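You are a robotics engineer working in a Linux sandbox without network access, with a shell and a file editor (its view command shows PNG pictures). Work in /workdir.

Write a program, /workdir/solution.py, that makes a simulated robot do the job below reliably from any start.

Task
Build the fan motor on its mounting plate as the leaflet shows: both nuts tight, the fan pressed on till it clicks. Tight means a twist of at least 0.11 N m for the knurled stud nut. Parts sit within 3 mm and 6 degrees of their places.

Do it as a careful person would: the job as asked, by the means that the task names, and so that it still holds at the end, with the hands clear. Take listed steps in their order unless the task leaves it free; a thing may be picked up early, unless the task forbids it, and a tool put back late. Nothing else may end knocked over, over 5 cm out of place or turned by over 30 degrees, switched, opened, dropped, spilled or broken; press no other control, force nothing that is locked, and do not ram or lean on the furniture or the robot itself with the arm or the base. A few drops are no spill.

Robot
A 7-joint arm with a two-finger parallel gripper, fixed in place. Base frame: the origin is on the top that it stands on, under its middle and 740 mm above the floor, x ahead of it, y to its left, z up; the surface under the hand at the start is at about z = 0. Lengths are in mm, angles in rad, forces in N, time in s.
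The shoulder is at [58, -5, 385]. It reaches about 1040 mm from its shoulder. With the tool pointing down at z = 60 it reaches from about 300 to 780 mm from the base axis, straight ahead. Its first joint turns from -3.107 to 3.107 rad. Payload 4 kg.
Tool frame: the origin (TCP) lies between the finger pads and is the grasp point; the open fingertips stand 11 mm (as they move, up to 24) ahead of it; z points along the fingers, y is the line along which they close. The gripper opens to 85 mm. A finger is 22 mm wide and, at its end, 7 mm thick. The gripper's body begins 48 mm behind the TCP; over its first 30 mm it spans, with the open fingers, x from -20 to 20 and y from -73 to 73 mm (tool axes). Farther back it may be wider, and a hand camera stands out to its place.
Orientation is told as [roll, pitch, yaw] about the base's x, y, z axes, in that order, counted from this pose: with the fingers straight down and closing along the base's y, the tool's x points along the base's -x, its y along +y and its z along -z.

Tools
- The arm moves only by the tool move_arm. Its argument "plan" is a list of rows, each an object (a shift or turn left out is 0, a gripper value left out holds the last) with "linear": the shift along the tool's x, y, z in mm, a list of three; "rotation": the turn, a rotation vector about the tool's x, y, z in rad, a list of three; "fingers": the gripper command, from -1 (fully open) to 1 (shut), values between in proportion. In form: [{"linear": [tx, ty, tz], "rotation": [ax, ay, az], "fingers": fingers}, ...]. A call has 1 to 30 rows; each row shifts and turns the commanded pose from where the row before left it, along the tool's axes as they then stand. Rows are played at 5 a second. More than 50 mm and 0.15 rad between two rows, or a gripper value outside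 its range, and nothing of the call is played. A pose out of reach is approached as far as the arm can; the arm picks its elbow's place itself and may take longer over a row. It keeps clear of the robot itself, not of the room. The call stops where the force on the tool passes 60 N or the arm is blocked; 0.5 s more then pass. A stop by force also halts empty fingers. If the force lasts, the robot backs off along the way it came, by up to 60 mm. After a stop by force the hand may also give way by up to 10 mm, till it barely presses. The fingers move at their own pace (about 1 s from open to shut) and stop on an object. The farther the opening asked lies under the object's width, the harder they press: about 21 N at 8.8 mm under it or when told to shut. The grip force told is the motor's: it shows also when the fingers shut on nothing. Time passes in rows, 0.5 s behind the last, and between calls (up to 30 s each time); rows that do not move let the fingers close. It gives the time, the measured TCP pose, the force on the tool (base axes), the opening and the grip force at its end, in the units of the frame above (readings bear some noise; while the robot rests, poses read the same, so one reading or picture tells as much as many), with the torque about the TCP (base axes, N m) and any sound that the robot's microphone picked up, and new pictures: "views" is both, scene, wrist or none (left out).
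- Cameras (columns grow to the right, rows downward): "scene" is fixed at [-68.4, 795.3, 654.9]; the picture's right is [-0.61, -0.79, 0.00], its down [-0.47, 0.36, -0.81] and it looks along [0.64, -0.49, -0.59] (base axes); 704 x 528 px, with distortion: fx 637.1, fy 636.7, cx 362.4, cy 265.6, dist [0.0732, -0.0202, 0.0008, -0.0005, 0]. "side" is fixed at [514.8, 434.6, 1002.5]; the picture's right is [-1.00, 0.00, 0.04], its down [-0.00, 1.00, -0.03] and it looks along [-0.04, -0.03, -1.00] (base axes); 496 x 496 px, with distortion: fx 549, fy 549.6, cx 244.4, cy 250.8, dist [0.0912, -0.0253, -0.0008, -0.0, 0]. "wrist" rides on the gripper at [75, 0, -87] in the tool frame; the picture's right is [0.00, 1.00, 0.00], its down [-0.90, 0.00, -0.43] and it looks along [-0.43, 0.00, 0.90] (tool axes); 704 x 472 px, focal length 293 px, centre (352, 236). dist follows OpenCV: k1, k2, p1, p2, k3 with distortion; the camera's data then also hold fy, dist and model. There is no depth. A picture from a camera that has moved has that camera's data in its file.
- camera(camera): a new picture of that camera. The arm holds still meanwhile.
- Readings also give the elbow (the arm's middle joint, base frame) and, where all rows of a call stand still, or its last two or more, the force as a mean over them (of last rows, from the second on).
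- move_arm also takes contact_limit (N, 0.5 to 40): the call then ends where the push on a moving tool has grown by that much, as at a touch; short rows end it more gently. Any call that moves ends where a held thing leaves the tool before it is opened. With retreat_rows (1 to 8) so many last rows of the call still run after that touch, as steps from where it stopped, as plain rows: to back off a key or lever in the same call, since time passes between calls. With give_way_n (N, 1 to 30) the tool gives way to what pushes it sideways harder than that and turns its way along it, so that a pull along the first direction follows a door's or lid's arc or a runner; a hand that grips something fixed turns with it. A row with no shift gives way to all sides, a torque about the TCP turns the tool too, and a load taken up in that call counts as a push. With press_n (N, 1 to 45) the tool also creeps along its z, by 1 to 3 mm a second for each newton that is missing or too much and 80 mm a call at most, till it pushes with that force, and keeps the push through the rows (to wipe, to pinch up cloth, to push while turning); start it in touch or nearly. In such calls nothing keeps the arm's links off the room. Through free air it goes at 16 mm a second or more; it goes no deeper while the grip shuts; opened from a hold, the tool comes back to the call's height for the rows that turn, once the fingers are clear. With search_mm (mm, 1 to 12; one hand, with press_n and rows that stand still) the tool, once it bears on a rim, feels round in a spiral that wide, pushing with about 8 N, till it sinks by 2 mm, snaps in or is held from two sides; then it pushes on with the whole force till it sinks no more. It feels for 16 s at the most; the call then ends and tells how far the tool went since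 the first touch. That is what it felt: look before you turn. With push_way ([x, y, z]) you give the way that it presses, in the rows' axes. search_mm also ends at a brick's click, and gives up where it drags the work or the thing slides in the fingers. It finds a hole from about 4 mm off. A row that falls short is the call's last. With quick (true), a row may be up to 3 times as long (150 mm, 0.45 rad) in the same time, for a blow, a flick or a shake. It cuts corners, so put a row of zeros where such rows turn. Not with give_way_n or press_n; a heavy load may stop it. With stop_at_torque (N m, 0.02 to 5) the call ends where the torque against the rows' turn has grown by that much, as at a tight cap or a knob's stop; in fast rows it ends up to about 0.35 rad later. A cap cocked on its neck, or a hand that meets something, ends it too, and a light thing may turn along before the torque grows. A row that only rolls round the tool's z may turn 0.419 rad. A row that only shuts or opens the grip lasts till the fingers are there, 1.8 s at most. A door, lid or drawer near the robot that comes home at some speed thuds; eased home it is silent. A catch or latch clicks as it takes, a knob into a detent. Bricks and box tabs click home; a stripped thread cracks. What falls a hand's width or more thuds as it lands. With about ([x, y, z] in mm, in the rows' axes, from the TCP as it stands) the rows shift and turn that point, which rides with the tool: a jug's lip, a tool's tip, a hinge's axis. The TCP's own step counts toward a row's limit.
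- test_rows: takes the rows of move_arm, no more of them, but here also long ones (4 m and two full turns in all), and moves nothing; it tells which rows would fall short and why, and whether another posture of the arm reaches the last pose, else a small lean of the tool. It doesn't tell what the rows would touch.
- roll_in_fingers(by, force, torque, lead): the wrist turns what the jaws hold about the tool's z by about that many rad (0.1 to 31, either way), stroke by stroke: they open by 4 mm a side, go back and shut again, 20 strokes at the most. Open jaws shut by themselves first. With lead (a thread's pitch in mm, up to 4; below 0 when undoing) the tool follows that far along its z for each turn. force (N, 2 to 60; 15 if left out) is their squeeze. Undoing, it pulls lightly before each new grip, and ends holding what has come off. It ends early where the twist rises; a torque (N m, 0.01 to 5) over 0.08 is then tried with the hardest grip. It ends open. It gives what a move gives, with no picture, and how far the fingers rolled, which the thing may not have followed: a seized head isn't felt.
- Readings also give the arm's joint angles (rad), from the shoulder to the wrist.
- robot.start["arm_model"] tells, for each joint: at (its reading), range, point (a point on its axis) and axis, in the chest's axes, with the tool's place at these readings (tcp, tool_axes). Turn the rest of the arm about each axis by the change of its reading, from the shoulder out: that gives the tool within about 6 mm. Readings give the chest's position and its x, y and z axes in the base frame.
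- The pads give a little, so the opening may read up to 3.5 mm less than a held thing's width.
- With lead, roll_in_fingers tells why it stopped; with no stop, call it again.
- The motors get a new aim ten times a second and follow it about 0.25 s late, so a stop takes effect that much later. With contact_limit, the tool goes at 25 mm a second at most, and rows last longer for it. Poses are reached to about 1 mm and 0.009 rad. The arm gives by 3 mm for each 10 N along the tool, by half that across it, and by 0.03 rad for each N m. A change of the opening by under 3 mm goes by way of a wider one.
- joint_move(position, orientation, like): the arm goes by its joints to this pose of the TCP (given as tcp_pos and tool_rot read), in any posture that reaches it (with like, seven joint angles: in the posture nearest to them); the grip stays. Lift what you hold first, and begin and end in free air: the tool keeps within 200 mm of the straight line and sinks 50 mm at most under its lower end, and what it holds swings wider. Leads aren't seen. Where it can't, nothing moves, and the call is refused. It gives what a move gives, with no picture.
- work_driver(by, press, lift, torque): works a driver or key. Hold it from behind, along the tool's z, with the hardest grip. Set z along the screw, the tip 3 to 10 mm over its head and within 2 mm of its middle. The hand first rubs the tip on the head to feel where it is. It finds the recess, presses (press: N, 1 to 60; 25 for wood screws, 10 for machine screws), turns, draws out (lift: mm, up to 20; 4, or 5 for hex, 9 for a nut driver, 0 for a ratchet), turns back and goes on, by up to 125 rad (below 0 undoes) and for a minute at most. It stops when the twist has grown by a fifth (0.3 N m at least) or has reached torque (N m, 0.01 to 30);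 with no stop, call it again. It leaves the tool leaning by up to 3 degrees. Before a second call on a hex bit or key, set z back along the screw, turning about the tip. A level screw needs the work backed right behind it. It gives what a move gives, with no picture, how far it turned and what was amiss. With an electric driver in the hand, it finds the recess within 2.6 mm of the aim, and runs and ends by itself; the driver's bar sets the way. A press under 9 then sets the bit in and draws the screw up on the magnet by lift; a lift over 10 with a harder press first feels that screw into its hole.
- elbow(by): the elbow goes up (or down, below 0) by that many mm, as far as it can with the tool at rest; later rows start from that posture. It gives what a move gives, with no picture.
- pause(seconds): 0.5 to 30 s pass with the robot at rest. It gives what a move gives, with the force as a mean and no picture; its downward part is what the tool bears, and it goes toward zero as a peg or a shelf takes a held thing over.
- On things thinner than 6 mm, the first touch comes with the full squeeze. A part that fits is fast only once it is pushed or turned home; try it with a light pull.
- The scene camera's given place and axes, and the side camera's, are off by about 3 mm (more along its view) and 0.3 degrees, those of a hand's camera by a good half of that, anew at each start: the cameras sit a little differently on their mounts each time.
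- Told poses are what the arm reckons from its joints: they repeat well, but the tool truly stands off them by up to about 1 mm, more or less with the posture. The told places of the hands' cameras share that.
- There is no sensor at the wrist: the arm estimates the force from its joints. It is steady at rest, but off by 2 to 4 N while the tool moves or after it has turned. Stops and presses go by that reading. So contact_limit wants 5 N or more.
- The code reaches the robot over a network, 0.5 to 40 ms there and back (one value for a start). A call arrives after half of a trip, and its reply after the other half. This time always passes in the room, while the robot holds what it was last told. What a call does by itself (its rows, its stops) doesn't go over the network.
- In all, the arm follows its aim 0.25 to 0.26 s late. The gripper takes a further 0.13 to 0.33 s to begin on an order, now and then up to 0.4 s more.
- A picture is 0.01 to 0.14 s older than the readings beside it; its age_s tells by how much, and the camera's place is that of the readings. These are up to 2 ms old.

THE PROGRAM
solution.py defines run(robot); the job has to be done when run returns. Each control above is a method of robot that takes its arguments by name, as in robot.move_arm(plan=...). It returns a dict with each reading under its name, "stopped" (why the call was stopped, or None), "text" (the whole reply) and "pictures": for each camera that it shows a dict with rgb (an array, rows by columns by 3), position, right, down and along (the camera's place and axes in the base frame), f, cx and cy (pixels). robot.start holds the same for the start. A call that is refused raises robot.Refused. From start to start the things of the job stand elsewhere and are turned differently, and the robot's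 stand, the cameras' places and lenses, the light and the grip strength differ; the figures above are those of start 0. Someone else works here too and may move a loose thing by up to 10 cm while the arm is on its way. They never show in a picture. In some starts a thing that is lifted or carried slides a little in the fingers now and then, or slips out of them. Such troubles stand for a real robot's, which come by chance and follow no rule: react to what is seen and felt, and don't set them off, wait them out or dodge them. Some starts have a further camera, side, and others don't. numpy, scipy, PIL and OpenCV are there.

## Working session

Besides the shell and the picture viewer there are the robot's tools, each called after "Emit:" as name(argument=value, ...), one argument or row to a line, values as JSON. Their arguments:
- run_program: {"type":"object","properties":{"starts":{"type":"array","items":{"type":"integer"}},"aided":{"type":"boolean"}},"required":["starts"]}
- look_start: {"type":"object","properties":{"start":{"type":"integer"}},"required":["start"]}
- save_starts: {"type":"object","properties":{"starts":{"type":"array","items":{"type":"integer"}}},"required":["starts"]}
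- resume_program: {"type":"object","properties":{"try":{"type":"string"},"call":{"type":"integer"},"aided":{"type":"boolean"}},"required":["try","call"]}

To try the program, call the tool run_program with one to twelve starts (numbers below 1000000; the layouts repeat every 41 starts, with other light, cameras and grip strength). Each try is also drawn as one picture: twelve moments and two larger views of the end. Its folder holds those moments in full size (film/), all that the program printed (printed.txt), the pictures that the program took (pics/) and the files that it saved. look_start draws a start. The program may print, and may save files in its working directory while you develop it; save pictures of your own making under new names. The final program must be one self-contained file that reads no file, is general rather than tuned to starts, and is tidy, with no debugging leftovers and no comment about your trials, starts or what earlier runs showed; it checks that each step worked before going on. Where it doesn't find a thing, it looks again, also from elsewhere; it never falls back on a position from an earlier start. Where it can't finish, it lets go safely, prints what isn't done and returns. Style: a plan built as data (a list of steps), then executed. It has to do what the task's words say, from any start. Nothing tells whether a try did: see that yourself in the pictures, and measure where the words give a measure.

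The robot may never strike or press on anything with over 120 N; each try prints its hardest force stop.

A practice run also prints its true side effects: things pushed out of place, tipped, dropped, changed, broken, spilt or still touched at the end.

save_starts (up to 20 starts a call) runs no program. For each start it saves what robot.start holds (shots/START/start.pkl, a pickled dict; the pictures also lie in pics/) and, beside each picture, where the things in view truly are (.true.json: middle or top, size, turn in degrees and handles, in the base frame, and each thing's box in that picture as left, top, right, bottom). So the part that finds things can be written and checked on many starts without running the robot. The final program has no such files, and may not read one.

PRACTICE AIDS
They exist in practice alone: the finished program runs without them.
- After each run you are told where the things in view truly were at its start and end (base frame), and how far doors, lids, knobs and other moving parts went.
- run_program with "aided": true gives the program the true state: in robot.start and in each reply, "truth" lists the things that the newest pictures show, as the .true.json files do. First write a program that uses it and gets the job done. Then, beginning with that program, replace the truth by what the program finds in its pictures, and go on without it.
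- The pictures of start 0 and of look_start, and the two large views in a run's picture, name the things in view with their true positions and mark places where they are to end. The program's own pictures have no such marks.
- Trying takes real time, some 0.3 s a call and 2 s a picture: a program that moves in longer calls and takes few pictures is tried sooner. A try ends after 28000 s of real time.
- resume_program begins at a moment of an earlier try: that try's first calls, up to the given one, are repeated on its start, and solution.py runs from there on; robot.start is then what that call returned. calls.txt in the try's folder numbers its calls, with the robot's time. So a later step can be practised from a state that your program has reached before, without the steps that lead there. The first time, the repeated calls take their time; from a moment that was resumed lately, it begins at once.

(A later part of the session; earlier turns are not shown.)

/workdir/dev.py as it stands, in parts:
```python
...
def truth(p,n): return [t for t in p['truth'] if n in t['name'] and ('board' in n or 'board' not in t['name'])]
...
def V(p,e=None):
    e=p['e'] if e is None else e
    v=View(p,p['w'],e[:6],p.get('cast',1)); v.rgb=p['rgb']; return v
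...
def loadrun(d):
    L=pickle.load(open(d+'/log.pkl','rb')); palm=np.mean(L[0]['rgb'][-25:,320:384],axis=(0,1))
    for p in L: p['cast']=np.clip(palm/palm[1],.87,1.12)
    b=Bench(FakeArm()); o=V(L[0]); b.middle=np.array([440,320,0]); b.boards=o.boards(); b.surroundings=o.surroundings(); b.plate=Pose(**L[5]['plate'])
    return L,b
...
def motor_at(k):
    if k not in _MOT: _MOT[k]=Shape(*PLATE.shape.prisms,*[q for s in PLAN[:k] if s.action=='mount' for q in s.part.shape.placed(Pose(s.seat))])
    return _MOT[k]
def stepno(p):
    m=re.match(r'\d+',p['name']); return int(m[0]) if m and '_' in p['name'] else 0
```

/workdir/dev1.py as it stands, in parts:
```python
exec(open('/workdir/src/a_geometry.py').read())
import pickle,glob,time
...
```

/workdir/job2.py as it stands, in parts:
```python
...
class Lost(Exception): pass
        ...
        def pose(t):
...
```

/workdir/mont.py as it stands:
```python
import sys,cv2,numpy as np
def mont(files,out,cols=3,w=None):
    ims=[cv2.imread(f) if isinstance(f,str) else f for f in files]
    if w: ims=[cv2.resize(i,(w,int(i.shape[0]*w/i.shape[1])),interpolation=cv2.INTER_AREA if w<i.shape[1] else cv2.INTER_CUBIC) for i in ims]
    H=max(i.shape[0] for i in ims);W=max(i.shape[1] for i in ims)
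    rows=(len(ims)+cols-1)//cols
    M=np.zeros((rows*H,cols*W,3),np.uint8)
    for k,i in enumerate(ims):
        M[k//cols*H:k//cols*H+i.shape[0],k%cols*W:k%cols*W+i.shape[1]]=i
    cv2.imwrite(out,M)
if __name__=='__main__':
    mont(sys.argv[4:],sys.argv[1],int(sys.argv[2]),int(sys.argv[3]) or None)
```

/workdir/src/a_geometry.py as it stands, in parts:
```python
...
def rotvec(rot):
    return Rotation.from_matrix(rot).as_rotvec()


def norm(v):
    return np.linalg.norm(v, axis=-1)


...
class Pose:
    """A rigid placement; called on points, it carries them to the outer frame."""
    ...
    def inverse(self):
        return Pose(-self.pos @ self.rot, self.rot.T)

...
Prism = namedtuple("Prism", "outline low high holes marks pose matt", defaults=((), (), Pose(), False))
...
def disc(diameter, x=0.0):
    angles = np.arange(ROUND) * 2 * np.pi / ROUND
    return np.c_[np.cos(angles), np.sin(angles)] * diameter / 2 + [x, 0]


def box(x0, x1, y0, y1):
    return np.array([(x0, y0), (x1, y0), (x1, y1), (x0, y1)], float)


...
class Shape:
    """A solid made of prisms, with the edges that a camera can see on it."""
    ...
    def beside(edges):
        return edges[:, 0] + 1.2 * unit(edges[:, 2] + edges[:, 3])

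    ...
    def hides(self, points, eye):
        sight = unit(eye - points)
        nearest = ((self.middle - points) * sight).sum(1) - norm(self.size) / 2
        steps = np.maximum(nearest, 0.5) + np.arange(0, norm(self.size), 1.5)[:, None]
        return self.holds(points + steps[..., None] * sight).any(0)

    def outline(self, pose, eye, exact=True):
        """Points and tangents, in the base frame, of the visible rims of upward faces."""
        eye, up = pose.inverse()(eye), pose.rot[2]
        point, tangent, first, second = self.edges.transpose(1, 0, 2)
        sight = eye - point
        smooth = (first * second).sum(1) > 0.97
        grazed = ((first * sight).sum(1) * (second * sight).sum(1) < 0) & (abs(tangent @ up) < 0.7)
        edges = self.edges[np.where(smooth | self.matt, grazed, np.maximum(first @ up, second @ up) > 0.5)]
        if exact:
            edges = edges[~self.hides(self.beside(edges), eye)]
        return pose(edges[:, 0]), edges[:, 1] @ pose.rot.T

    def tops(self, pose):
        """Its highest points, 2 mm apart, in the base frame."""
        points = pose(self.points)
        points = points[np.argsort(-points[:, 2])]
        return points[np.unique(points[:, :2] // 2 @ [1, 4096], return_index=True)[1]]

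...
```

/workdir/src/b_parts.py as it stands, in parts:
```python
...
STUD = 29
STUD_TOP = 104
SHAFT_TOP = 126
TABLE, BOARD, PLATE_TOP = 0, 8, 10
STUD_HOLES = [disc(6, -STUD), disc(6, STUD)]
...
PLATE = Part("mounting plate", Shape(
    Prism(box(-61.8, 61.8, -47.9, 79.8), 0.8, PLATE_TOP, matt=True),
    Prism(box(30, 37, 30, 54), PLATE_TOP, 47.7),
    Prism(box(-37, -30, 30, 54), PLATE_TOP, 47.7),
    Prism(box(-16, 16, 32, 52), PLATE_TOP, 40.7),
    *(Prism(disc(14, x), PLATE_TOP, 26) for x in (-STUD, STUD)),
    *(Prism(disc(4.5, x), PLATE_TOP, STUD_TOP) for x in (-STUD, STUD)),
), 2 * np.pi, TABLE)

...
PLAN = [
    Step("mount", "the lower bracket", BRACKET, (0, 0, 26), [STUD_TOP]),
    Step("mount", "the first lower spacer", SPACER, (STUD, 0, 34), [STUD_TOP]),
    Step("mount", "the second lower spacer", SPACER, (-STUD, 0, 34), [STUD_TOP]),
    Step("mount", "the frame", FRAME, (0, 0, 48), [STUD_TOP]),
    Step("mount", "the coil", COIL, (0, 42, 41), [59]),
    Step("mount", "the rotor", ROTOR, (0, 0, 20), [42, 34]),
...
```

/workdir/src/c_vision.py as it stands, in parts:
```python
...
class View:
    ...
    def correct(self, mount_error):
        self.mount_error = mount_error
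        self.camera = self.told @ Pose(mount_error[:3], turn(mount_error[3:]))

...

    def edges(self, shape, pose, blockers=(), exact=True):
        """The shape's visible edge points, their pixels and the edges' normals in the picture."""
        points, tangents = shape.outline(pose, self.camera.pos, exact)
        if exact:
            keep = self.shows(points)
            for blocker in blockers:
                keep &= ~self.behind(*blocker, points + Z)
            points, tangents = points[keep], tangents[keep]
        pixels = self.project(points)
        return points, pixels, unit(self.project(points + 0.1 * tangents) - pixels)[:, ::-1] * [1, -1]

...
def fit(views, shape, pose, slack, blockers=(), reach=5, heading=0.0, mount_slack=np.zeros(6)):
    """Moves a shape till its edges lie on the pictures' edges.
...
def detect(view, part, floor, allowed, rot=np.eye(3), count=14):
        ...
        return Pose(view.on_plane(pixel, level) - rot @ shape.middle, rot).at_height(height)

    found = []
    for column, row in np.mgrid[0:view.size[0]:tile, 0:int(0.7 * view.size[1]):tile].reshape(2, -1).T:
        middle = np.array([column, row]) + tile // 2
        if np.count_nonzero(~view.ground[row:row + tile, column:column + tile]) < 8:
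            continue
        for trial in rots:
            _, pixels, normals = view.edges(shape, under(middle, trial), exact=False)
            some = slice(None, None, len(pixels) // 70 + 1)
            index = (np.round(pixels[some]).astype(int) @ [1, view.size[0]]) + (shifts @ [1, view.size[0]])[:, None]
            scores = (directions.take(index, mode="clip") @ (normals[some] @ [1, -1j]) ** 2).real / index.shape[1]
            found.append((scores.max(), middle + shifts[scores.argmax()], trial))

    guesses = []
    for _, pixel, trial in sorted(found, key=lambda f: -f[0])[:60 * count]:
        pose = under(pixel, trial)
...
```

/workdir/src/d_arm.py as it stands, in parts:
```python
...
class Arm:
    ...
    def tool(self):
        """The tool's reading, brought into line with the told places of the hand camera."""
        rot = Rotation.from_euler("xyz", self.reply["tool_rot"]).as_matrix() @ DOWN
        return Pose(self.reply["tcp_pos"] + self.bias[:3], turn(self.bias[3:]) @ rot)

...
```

View /workdir/v/a.png

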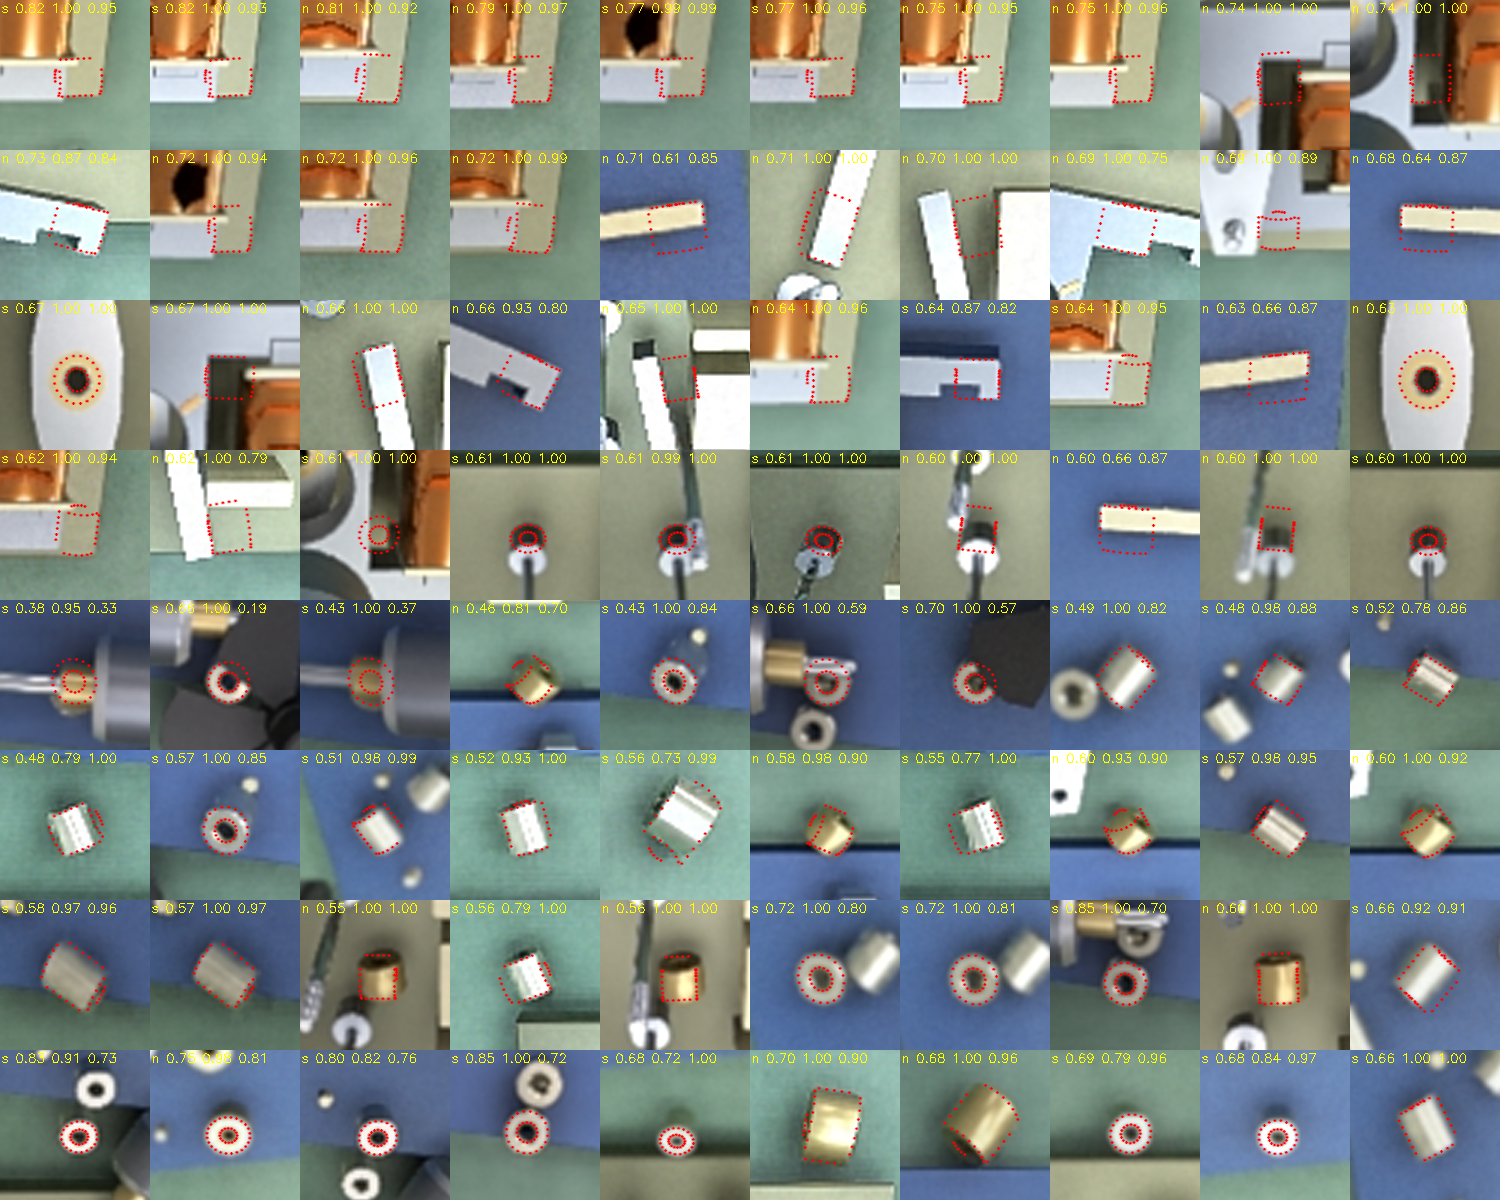

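```bash
cd /workdir; python3 - <<'E'
s=open('src/a_geometry.py').read()
old=s[s.index('    def outline(self'):s.index('    def tops(self')]
new='''    def outline(self, pose, eye, rough=False):
        """Points and tangents, in the base frame, of the visible rims of upward faces.

        A rough outline also has the hidden ones, and the streaks of shine along a lying cylinder.
        """
        eye, up = pose.inverse()(eye), pose.rot[2]
        point, tangent, first, second = self.edges.transpose(1, 0, 2)
        facing = [(normal * (eye - point)).sum(1) > 0 for normal in (first, second)]
        smooth = (first * second).sum(1) > 0.97
        streak = rough & smooth & facing[0] & (first @ up > 0.5)
        grazed = ((facing[0] != facing[1]) | streak) & (abs(tangent @ up) < 0.7)
        edges = self.edges[np.where(smooth | self.matt, grazed, np.maximum(first @ up, second @ up) > 0.5)]
        if not rough:
            edges = edges[~self.hides(self.beside(edges), eye)]
        return pose(edges[:, 0]), edges[:, 1] @ pose.rot.T

'''
s=s.replace(old,new); open('src/a_geometry.py','w').write(s)
s=open('src/b_parts.py').read().replace("0, 8, 10","0, 8, 12"); open('src/b_parts.py','w').write(s)
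s=open('src/c_vision.py').read()
s=s.replace("blockers=(), exact=True","blockers=(), rough=False").replace("self.camera.pos, exact)\n        if exact:","self.camera.pos, rough)\n        if not rough:").replace("exact=False","rough=True")
open('src/c_vision.py','w').write(s)
E
cat > t11.py <<'E'
exec(open('dev.py').read())
def plate(top=12,x=61.8,y0=-47.9,y1=79.8,lo=.8,b0=30,b1=37,bt=47.7,mt=40.7,ct=26,cd=14,st=104,sd=4.5,by0=30,by1=54,my0=32,my1=52,mx=16):
    return Shape(Prism(box(-x,x,y0,y1),lo,top,matt=True),Prism(box(b0,b1,by0,by1),top,bt),Prism(box(-b1,-b0,by0,by1),top,bt),Prism(box(-mx,mx,my0,my1),top,mt),*(Prism(disc(cd,s),top,ct) for s in(-29,29)),*(Prism(disc(sd,s),top,st) for s in(-29,29)))
DATA=[]
for d in sorted(glob.glob('runs/019_*')+glob.glob('runs/020_*')):
    L,b=loadrun(d); DATA.append(([V(p,L[5]['e']) for p in L[1:4]+L[:1]],b.plate,L[5]['e']))
def ev(**k):
    S=plate(**k); r=[]
    for vs,p,e in DATA:
        vs[0].correct(e); m=fit(vs,S,p,[10,10,.7,0,0,.2],reach=3,mount_slack=[2,2,3,.003,.003,.003]); r.append([m.score,m.pose.pos[2],*vs[0].mount_error[:3]])
    return np.mean(r,0)
if __name__=='__main__':
  np.set_printoptions(precision=3)
  for k in [dict(top=10),dict(top=11),dict(top=12),dict(top=12,lo=0),dict(top=12,x=61.4),dict(top=12,y0=-47.5,y1=79.5),dict(top=12,x=61.4,y0=-47.5,y1=79.5,lo=0)]: print(k,ev(**k))
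E
python3 t11.py
```

```text
{'top': 10} [ 0.739 -0.059 -0.47   0.977  0.473]
{'top': 11} [ 0.762 -0.091 -0.471  1.004 -0.089]
{'top': 12} [ 0.76  -0.118 -0.46   0.978 -0.649]
{'top': 12, 'lo': 0} [ 0.76  -0.118 -0.461  0.979 -0.649]
{'top': 12, 'x': 61.4} [ 0.74  -0.085 -0.445  1.02  -0.094]
{'top': 12, 'y0': -47.5, 'y1': 79.5} [ 0.757 -0.099 -0.449  0.931 -0.225]
{'top': 12, 'x': 61.4, 'y0': -47.5, 'y1': 79.5, 'lo': 0} [ 0.767 -0.065 -0.44   0.97   0.371]
```

```bash
cd /workdir; cat > t12.py <<'E'
__name__='x'
exec(open('t11.py').read())
np.set_printoptions(precision=3)
k=dict(top=12,x=61.6,y0=-47.6,y1=79.6,b0=30,b1=37,bt=47.7,mt=40.7,ct=26,cd=14,sd=4.5,by0=30,by1=54,my0=32,my1=52,mx=16)
cur=ev(**k)
for st in(.4,.2):
  for n in list(k)[1:]:
    for sg in(1,-1):
        imp=False
        while True:
            k2=dict(k); k2[n]=round(k[n]+sg*st,2); r=ev(**k2)
            if r[0]>cur[0]+.0005: k,cur,imp=k2,r,True
            else: break
        if imp: break
  print(k,cur)
E
timeout 560 python3 t12.py
```

```text
{'top': 12, 'x': 61.6, 'y0': -47.6, 'y1': 79.6, 'b0': 30, 'b1': 37, 'bt': 47.7, 'mt': 41.1, 'ct': 26, 'cd': 14, 'sd': 4.1, 'by0': 30.4, 'by1': 54.4, 'my0': 32.4, 'my1': 52.4, 'mx': 16} [ 0.782 -0.087 -0.452  0.886 -0.117]
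{'top': 12, 'x': 61.6, 'y0': -47.6, 'y1': 79.6, 'b0': 29.8, 'b1': 37, 'bt': 47.9, 'mt': 41.1, 'ct': 26, 'cd': 14, 'sd': 3.9, 'by0': 30.4, 'by1': 54.4, 'my0': 32.4, 'my1': 52.4, 'mx': 16} [ 0.787 -0.084 -0.457  0.908 -0.063]
```

```bash
cd /workdir; python3 - <<'E'
s=open('src/b_parts.py').read()
old=s[s.index('    Prism(box(-61.8'):s.index('), 2 * np.pi, TABLE)')]
new='''    Prism(box(-61.6, 61.6, -47.6, 79.6), 0.8, PLATE_TOP, matt=True),
    Prism(box(29.8, 37, 30.4, 54.4), PLATE_TOP, 47.9),
    Prism(box(-37, -29.8, 30.4, 54.4), PLATE_TOP, 47.9),
    Prism(box(-16, 16, 32.4, 52.4), PLATE_TOP, 41),
    *(Prism(disc(14, x), PLATE_TOP, 26) for x in (-STUD, STUD)),
    *(Prism(disc(4.1, x), PLATE_TOP, STUD_TOP) for x in (-STUD, STUD)),
'''
open('src/b_parts.py','w').write(s.replace(old,new).replace('(0, 42, 41)','(0, 42.2, 41)'))
E
cat > t13.py <<'E'
exec(open('dev.py').read())
from collections import defaultdict
A=defaultdict(list)
for d in sorted(glob.glob('runs/019_*'))[1:]:
    L,b=loadrun(d); vs=[V(p,L[5]['e']) for p in L[1:4]+L[:1]]
    m=fit(vs,PLATE.shape,b.plate,[10,10,.7,0,0,.2],reach=3,mount_slack=[2,2,3,.003,.003,.003]); e=vs[0].mount_error; P0=m.pose; t0=np.array(truth(L[1],'plate')[0]['centre'])
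    for p in L[6:]:
        k=stepno(p); T=truth(p,'plate')
        if 'mount' not in p['name'] or not T or norm(p['tcp'][:2]-P0.pos[:2])>60 or p['tcp'][2]>230 or k>10: continue
        hold=p['w']<60; v=V(p,e); mo=motor_at(k); part=PLAN[k].part
        if not hold and abs(p['tcp'][2]-165)>3: continue
        load=[(part.shape,v.tool@Pose(**p['held']))] if hold else [(part.shape,P0@Pose(PLAN[k].seat))]
        a=fit([v],PLATE.shape,P0,[3,3,0,0,0,.02],[(mo,P0),*load],reach=6)
        c=fit([v],mo,P0,[3,3,0,0,0,.02],load,reach=6)
        f=fit([v],PLATE.shape,P0,[3,3,1,0,0,.02],[(mo,P0),*load],reach=4)
        A[k,hold].append([x for m in(a,c,f) for x in(m.score,*(m.pose.pos-P0.pos)[:2])]+[f.pose.pos[2]-P0.pos[2],*(T[0]['centre']-t0)[:2]])
for k in sorted(A): print(k,len(A[k]),np.mean(A[k],0),np.std(A[k],0)[[1,2,4,5,7,8]])
E
python3 t13.py
```

```text
(0, False) 5 [ 0.74  0.14  0.01  0.7   0.34  0.03  0.88  0.38  0.14 -0.82  0.    0.  ] [0.1  0.19 0.13 0.18 0.19 0.13]
(0, True) 5 [ 0.81  0.42  0.    0.73  0.75  0.02  0.88  0.61  0.16 -0.76  0.    0.  ] [0.16 0.21 0.09 0.22 0.19 0.19]
(1, False) 5 [ 0.78  0.17 -0.01  0.79  0.17  0.03  0.86  0.25  0.13 -0.9   0.    0.  ] [0.09 0.07 0.15 0.16 0.15 0.07]
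(1, True) 5 [ 0.75  0.07 -0.05  0.76  0.08 -0.    0.86  0.16  0.11 -0.85  0.    0.  ] [0.18 0.08 0.21 0.15 0.2  0.12]
(2, False) 5 [ 0.75  0.17 -0.18  0.74  0.34 -0.14  0.85  0.7   0.03 -1.05  0.   -0.2 ] [0.36 0.39 0.42 0.36 0.37 0.33]
(2, True) 5 [ 0.77  0.63  0.07  0.68  0.73  0.15  0.87  0.92  0.22 -0.86  0.    0.  ] [0.12 0.39 0.22 0.31 0.09 0.37]
(3, False) 5 [ 0.67  0.44 -0.09  0.68  0.86 -0.1   0.81  0.74  0.06 -1.09  0.   -0.2 ] [0.22 0.35 0.25 0.33 0.2  0.25]
(3, True) 5 [ 0.78  0.1   0.17  0.71  0.29  0.17  0.83  0.47  0.33 -0.56  0.   -0.2 ] [0.71 0.44 0.81 0.39 0.36 0.4 ]
(4, False) 5 [ 0.67  0.58 -0.31  0.68  0.56 -0.45  0.75  0.77 -0.29 -0.91  0.   -0.2 ] [0.11 0.33 0.36 0.37 0.14 0.3 ]
(4, True) 5 [ 0.74  0.73 -0.27  0.73  0.55 -0.17  0.79  0.95 -0.25 -0.86  0.   -0.2 ] [0.17 0.29 0.41 0.29 0.17 0.27]
(5, False) 5 [ 0.64  0.48 -0.13  0.67  0.69 -0.05  0.77  0.62 -0.01 -0.93  0.   -0.2 ] [0.07 0.25 0.31 0.29 0.11 0.18]
(5, True) 5 [ 0.63  0.5   0.1   0.69  0.7  -0.01  0.83  0.23  0.04 -0.61  0.   -0.2 ] [0.17 0.26 0.33 0.4  0.29 0.07]
(6, False) 5 [ 0.64  0.23 -0.07  0.66  0.37  0.04  0.81  0.14  0.1  -1.05  0.   -0.2 ] [0.26 0.14 0.24 0.2  0.2  0.13]
(6, True) 5 [ 0.69  0.3   0.01  0.67  0.4   0.11  0.76  0.29  0.13 -0.69  0.   -0.2 ] [0.26 0.27 0.35 0.35 0.27 0.29]
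(7, False) 5 [ 0.67  0.76  0.14  0.68  0.93  0.14  0.81  0.76  0.12 -0.79  0.   -0.2 ] [0.1  0.45 0.35 0.5  0.23 0.34]
(7, True) 5 [ 0.68  0.99  0.07  0.59  1.06  0.06  0.81  1.28  0.15 -0.9   0.   -0.2 ] [0.36 0.37 0.45 0.39 0.36 0.33]
(8, False) 5 [ 0.65  0.4  -0.02  0.68  0.79  0.07  0.81  0.44  0.05 -0.82  0.   -0.2 ] [0.15 0.27 0.37 0.42 0.21 0.17]
(8, True) 5 [ 0.64  0.66 -0.22  0.66  0.74 -0.08  0.7   0.63 -0.07 -0.93  0.   -0.2 ] [0.37 0.38 0.45 0.4  0.38 0.36]
(9, False) 4 [ 0.67  0.36 -0.12  0.67  0.45 -0.08  0.83  0.29  0.03 -1.17  0.   -0.25] [0.31 0.08 0.36 0.16 0.32 0.07]
(9, True) 5 [ 0.64 -0.69 -0.03  0.61 -0.66 -0.16  0.69 -0.33 -0.07  0.69  0.   -0.2 ] [0.21 0.37 0.56 0.44 0.24 0.32]
```

```bash
cd /workdir; cat > t14.py <<'E'
exec(open('dev.py').read())
for d in sorted(glob.glob('runs/019_*')+glob.glob('runs/020_*')):
    L,b=loadrun(d); vs=[V(p,L[5]['e']) for p in L[1:4]+L[:1]]
    m=fit(vs,PLATE.shape,b.plate,[10,10,.7,0,0,.2],reach=3,mount_slack=[2,2,3,.003,.003,.003]); e=vs[0].mount_error; P0=m.pose
    r=[fit([v],PLATE.shape,P0,[3,3,1,0,0,.02],reach=4) for v in vs]
    r2=[fit([v],PLATE.shape,P0,[3,3,1,.02,.02,.02],reach=4) for v in vs[:3]]
    print(d[-2:],'%.2f'%m.score,e[3:]*1000,*[np.r_[x.score,x.pose.pos-P0.pos] for x in r],L[1]['f'],*[np.round(rotvec(x.pose.rot)[:2]*1000) for x in r2])
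print({k:v for k,v in L[1].items() if k not in('rgb','truth')})
E
python3 t14.py
```

```text
15 0.78 [ 0.01  1.88 -0.8 ] [0.78 0.02 0.28 0.34] [ 0.82 -0.05 -0.01  0.28] [ 0.8   0.14 -0.09 -0.56] [ 0.82  0.07  0.02 -0.69] 292.8 [0. 4.] [1. 3.] [-3.  6.]
16 0.80 [ 1.9  -1.43  5.42] [0.82 0.06 0.13 0.21] [ 0.82 -0.02 -0.02  0.32] [ 0.82  0.17 -0.09 -0.7 ] [ 0.83  0.05 -0.    0.05] 292.8 [-2.  1.] [2. 4.] [-1.  0.]
17 0.81 [ 1.48  5.19 -4.17] [0.82 0.04 0.06 0.13] [ 0.84  0.03 -0.    0.5 ] [ 0.83  0.21  0.02 -0.82] [ 0.86 -0.04  0.07  0.21] 292.8 [-1. -0.] [3. 3.] [ 4. -0.]
18 0.81 [1.54 3.17 4.22] [ 0.84 -0.01  0.07  0.23] [ 0.87  0.07 -0.01  0.52] [ 0.83  0.22  0.07 -0.91] [ 0.84  0.06 -0.15 -1.16] 292.8 [2. 0.] [0. 0.] [-0.  3.]
19 0.79 [-0.43  0.34  4.42] [ 0.79  0.1  -0.02  0.49] [ 0.83 -0.01  0.1   0.34] [ 0.83  0.06  0.04 -0.79] [ 0.86  0.11 -0.05 -0.96] 292.8 [-3.  2.] [-1.  7.] [0. 2.]
20 0.78 [ 2.96 -1.02 -4.68] [ 0.8  -0.24  0.17  0.71] [ 0.84  0.14 -0.06  0.43] [ 0.85  0.26  0.17 -1.05] [ 0.85  0.08 -0.04 -1.1 ] 292.8 [1. 4.] [ 4. -3.] [-2.  2.]
21 0.73 [-2.54  4.04 -5.79] [ 0.78 -0.23  0.27  0.19] [ 0.81  0.08 -0.32  0.4 ] [ 0.84  0.56  0.11 -0.9 ] [ 0.81 -0.1   0.06  0.12] 292.8 [-1.  3.] [5. 4.] [ 1. -2.]
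22 0.76 [ 2.43  1.23 -3.11] [ 0.8  -0.47  0.    0.12] [ 0.85  0.25 -0.18  0.45] [ 0.82  0.26  0.27 -0.53] [ 0.89 -0.1   0.04 -1.49] 292.8 [-0.  3.] [1. 1.] [-1.  5.]
23 0.81 [ 1.15 -1.71  8.93] [ 0.81 -0.18  0.18  0.27] [ 0.89  0.06 -0.08  0.4 ] [ 0.84  0.26  0.08 -0.72] [ 0.85  0.24 -0.11 -1.43] 292.8 [-1.  2.] [4. 4.] [2. 5.]
24 0.80 [ 2.27 -0.6  -1.03] [ 0.78 -0.02  0.12  0.52] [ 0.85  0.03 -0.01  0.38] [ 0.84  0.14  0.06 -0.71] [ 0.87  0.02  0.04 -1.31] 292.8 [-2.  4.] [2. 0.] [-0.  4.]
25 0.77 [ 2.37  6.57 -2.43] [0.79 0.12 0.01 0.35] [ 0.75 -0.08  0.06  0.34] [ 0.8   0.05  0.01 -0.82] [0.85 0.03 0.09 0.1 ] 292.8 [-5.  3.] [-4. 11.] [4. 6.]
{'position': array([438.6, 377.8, 236.6]), 'right': array([ 1.  , -0.01, -0.01]), 'down': array([-0.  , -0.9 ,  0.43]), 'along': array([-0.01, -0.43, -0.9 ]), 'f': 292.8, 'cx': 352.0, 'cy': 236.0, 'age_s': 0.034, 'name': 'survey#1', 'tcp': array([437.6 , 302.63, 149.4 ]), 'R': array([[ 0.01,  1.  , -0.01],
       [ 1.  , -0.01,  0.  ],
       [ 0.  , -0.01, -1.  ]]), 'w': 85.2, 'e': array([0., 0., 0., 0., 0., 0.]), 'plate': None, 'held': None, 'cast': array([1.02, 1.  , 0.99])}
```

```bash
cd /workdir; for s in 16 17 18 19 20; do awk -v s=$s '/=====/{t=$2} /search_mm/{print s,t; print "   ",substr(pp,1,170); print "   ",$0} {pp=p;p=$0}' runs/019_start$s/trace.txt | sed "s/{'press_n.*]}//" | cut -c1-330; done
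```

```text
17 7spacer_mount
    257 385.0 7  [412.0, 304.4, 129.5] [-0.002, 0.002, 0.002] e [ 0.5 -0.4  2.7] F [-0.8, -0.7, 3.9] [0.0, 0.15, 0.23] w 12.7 24.7 
    259 390.6 3  [411.3, 304.2, 93.1] [-0.002, -0.001, 0.012] e [ -0.2  -0.6 -38.2] F [-1.6, -0.5, 0.8] [0.06, -0.16, 0.31] w 12.7 24.8 ['the tool went since the first touch: [-1.1, -0.5, -36.9]', 'stopped in row 3: it sank and bears again, or is held from two sides; the commanded pose is now the measured one']
17 8bracket_mount
    288 425.4 7  [437.9, 304.5, 124.3] [-0.004, -0.325, 0.007] e [0. 0. 3.] F [-0.8, -2.5, 3.4] [-0.04, 0.09, 0.08] w 23.9 24.9 
    290 430.2 3  [437.4, 303.7, 101.7] [-0.002, -0.321, -0.002] e [ -0.5  -0.8 -24.1] F [-0.9, 0.1, -1.0] [-0.13, -0.15, 0.04] w 23.9 25.4 ['the tool went since the first touch: [-0.9, -0.9, -22.8]', 'stopped in row 3: it sank and bears again, or is held from two sides; the commanded pose is now the measured one']
18 6spacer_mount
    213 337.6 7  [469.9, 304.4, 130.0] [0.001, 0.0, 0.0] e [0.2 1.  3.5] F [-1.0, -2.5, 8.7] [0.25, 0.0, -0.03] w 12.7 25.8 
    215 343.1 3  [469.5, 304.1, 93.4] [0.004, 0.007, 0.0] e [ -0.2   0.7 -37.6] F [-0.7, -1.7, 2.3] [0.16, -0.07, -0.13] w 12.7 25.7 ['the tool went since the first touch: [-0.3, -0.2, -36.4]', 'stopped in row 3: it sank and bears again, or is held from two sides; the commanded pose is now the measured one']
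19 2spacer_mount
    93 161.5 8  [411.0, 304.9, 129.0] [0.0, -0.002, 0.0] e [ 0.6 -0.1  2.4] F [-1.8, -0.9, 5.6] [-0.23, 0.1, -0.09] w 12.7 24.9 
    95 174.6 3  [410.7, 302.8, 60.6] [0.019, -0.011, 0.001] e [  0.3  -2.2 -70.5] F [-0.7, 0.9, 0.1] [-0.33, -0.02, -0.12] w 12.7 25.4 ['the tool went since the first touch: [-0.5, -1.9, -0.1]', 'stopped in row 3: it sank and bears again, or is held from two sides; the commanded pose is now the measured one']
19 7spacer_mount
    250 407.0 8  [410.9, 304.0, 129.0] [-0.003, 0.0, 0.007] e [ 0.9 -0.5  2.4] F [-1.4, -1.2, 5.4] [-0.18, 0.11, 0.1] w 12.7 24.8 
    252 412.3 3  [410.4, 303.9, 92.6] [-0.007, 0.002, 0.008] e [  0.4  -0.6 -38.5] F [1.2, -1.1, 0.7] [-0.01, 0.29, 0.01] w 12.7 24.4 ['the tool went since the first touch: [-0.8, -0.5, -36.6]', 'stopped in row 3: it sank and bears again, or is held from two sides; the commanded pose is now the measured one']
20 4coil_mount
    151 230.3 7  [442.6, 345.1, 100.6] [0.0, -0.009, 0.0] e [ 0.8 -0.5  3.6] F [-1.1, -2.6, 6.3] [-0.04, 0.01, 0.02] w 25.9 38.6 
    153 249.3 3  [440.4, 346.3, 83.7] [-0.03, 0.009, 0.028] e [ -1.4   0.7 -17.8] F [-2.3, -7.5, 8.1] [0.02, 0.18, -0.69] w 25.9 39.0 ['the tool went since the first touch: [-1.5, 1.2, -0.7]']
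20 7spacer_mount
    238 369.6 8  [414.0, 303.9, 130.5] [-0.003, 0.003, 0.014] e [ 0.8 -0.3  4. ] F [-1.6, -1.8, 7.7] [0.15, 0.02, -0.11] w 12.8 38.4 
    240 375.1 3  [412.2, 303.9, 93.1] [-0.003, 0.005, 0.014] e [ -1.   -0.3 -37.9] F [-1.7, 0.0, 1.3] [0.01, -0.32, 0.0] w 12.8 39.1 ['the tool went since the first touch: [-0.7, -0.2, -36.6]', 'stopped in row 3: it sank and bears again, or is held from two sides; the commanded pose is now the measured one']
```

```bash
cd /workdir; sed -i 's/, 0.8, PLATE_TOP, matt=True)/, 0, PLATE_TOP)/' src/b_parts.py; python3 t13.py; python3 t14.py | head -11
```

```text
(0, False) 5 [ 0.8   0.18  0.01  0.8   0.18  0.01  0.89  0.34  0.14 -0.86  0.    0.  ] [0.15 0.18 0.15 0.18 0.15 0.12]
(0, True) 5 [ 0.83  0.32 -0.03  0.83  0.32 -0.03  0.87  0.42  0.12 -0.71  0.    0.  ] [0.08 0.22 0.08 0.22 0.07 0.21]
(1, False) 5 [ 0.78  0.18 -0.01  0.79  0.18  0.03  0.86  0.26  0.13 -0.93  0.    0.  ] [0.09 0.07 0.15 0.16 0.13 0.07]
(1, True) 5 [ 0.75  0.07 -0.05  0.76  0.08 -0.    0.85  0.16  0.11 -0.85  0.    0.  ] [0.18 0.08 0.21 0.15 0.19 0.1 ]
(2, False) 5 [ 0.79  0.17 -0.17  0.79  0.21 -0.15  0.86  0.42 -0.01 -0.88  0.   -0.2 ] [0.31 0.39 0.34 0.36 0.28 0.34]
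(2, True) 5 [ 0.82  0.32 -0.04  0.81  0.33  0.03  0.86  0.48  0.09 -0.65  0.    0.  ] [0.12 0.39 0.13 0.32 0.11 0.37]
(3, False) 5 [ 0.73  0.42 -0.1   0.73  0.42 -0.09  0.83  0.47  0.07 -0.91  0.   -0.2 ] [0.19 0.35 0.22 0.32 0.22 0.24]
(3, True) 5 [ 0.78  0.04  0.11  0.78  0.06  0.14  0.83  0.41  0.29 -0.62  0.   -0.2 ] [0.65 0.43 0.64 0.38 0.27 0.4 ]
(4, False) 5 [ 0.72  0.39 -0.34  0.71  0.4  -0.45  0.78  0.46 -0.3  -0.8   0.   -0.2 ] [0.29 0.32 0.34 0.37 0.28 0.31]
(4, True) 5 [ 0.77  0.28 -0.32  0.76  0.38 -0.17  0.8   0.36 -0.29 -0.67  0.   -0.2 ] [0.38 0.29 0.4  0.29 0.37 0.28]
(5, False) 5 [ 0.72  0.49 -0.13  0.7   0.54 -0.05  0.81  0.4  -0.06 -0.8   0.   -0.2 ] [0.36 0.25 0.34 0.29 0.33 0.16]
(5, True) 5 [ 0.71  0.54  0.11  0.69  0.55 -0.01  0.87  0.22  0.04 -0.63  0.   -0.2 ] [0.19 0.28 0.27 0.4  0.29 0.07]
(6, False) 5 [ 0.64  0.23 -0.07  0.66  0.37  0.04  0.85  0.09  0.08 -0.97  0.   -0.2 ] [0.26 0.14 0.24 0.2  0.18 0.1 ]
(6, True) 5 [ 0.69  0.31  0.01  0.67  0.4   0.11  0.76  0.28  0.13 -0.69  0.   -0.2 ] [0.26 0.27 0.35 0.35 0.27 0.28]
(7, False) 5 [ 0.72  0.35  0.14  0.7   0.7   0.13  0.81  0.5   0.18 -0.89  0.   -0.2 ] [0.19 0.42 0.29 0.5  0.18 0.4 ]
(7, True) 5 [ 0.75  0.38 -0.03  0.66  0.72  0.    0.81  0.47  0.11 -0.61  0.   -0.2 ] [0.33 0.34 0.4  0.37 0.34 0.27]
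(8, False) 5 [ 0.72  0.55 -0.03  0.69  0.6   0.06  0.81  0.33  0.01 -0.73  0.   -0.2 ] [0.34 0.28 0.34 0.42 0.38 0.18]
(8, True) 5 [ 0.72  0.28 -0.23  0.69  0.44 -0.09  0.8   0.38 -0.01 -0.82  0.   -0.2 ] [0.44 0.38 0.44 0.4  0.43 0.34]
(9, False) 4 [ 0.67  0.37 -0.12  0.67  0.46 -0.08  0.8   0.33  0.02 -1.09  0.   -0.25] [0.31 0.08 0.36 0.16 0.29 0.06]
(9, True) 5 [ 0.73 -0.2  -0.07  0.66 -0.37 -0.15  0.8  -0.03 -0.13  0.77  0.   -0.2 ] [0.27 0.34 0.42 0.42 0.27 0.35]
15 0.78 [ 0.01  1.88 -0.8 ] [0.78 0.02 0.28 0.34] [ 0.82 -0.05 -0.01  0.28] [ 0.8   0.14 -0.09 -0.56] [ 0.82  0.07  0.02 -0.69] 292.8 [0. 4.] [1. 3.] [-3.  6.]
16 0.80 [ 1.9  -1.43  5.42] [0.82 0.06 0.13 0.21] [ 0.82 -0.02 -0.02  0.32] [ 0.82  0.17 -0.09 -0.7 ] [ 0.83  0.05 -0.    0.05] 292.8 [-2.  1.] [2. 4.] [-1.  0.]
17 0.81 [ 1.41  5.11 -4.04] [0.82 0.04 0.06 0.13] [0.84 0.03 0.   0.5 ] [ 0.83  0.19  0.02 -0.79] [ 0.86 -0.03  0.06  0.21] 292.8 [-1. -0.] [3. 3.] [4. 0.]
18 0.81 [1.54 3.17 4.22] [ 0.84 -0.01  0.07  0.23] [ 0.87  0.07 -0.01  0.52] [ 0.83  0.22  0.07 -0.91] [ 0.84  0.06 -0.15 -1.16] 292.8 [2. 0.] [0. 0.] [-1.  3.]
19 0.79 [-0.6   0.35  4.44] [ 0.79  0.09 -0.03  0.49] [ 0.83 -0.01  0.1   0.34] [ 0.83  0.06  0.04 -0.8 ] [ 0.86  0.1  -0.03 -0.85] 292.8 [-3.  2.] [-1.  8.] [0. 2.]
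20 0.78 [ 2.96 -1.02 -4.68] [ 0.8  -0.24  0.17  0.71] [ 0.84  0.14 -0.06  0.43] [ 0.85  0.26  0.17 -1.05] [ 0.85  0.08 -0.04 -1.1 ] 292.8 [1. 4.] [ 4. -3.] [-2.  2.]
21 0.73 [-2.54  4.04 -5.79] [ 0.78 -0.23  0.27  0.19] [ 0.81  0.08 -0.32  0.4 ] [ 0.84  0.56  0.11 -0.9 ] [ 0.81 -0.1   0.06  0.12] 292.8 [-1.  3.] [5. 4.] [ 1. -2.]
22 0.76 [ 2.43  1.23 -3.11] [ 0.8  -0.47  0.    0.12] [ 0.85  0.25 -0.18  0.45] [ 0.82  0.26  0.27 -0.53] [ 0.89 -0.1   0.04 -1.49] 292.8 [-0.  3.] [1. 1.] [-1.  5.]
23 0.82 [ 0.79 -1.74  9.01] [ 0.81 -0.18  0.17  0.27] [ 0.88  0.05 -0.08  0.4 ] [ 0.84  0.26  0.08 -0.72] [ 0.86  0.21 -0.08 -1.23] 292.8 [-1.  2.] [4. 4.] [2. 4.]
24 0.80 [ 2.33 -0.57 -1.02] [ 0.78 -0.02  0.11  0.5 ] [ 0.85  0.03 -0.    0.39] [ 0.84  0.14  0.07 -0.74] [ 0.86  0.03  0.05 -1.32] 292.8 [-2.  4.] [2. 0.] [-0.  4.]
25 0.77 [ 2.37  6.57 -2.43] [0.79 0.12 0.01 0.35] [ 0.75 -0.08  0.06  0.34] [ 0.8   0.05  0.01 -0.82] [0.85 0.03 0.09 0.1 ] 292.8 [-5.  3.] [-4. 11.] [4. 7.]
```

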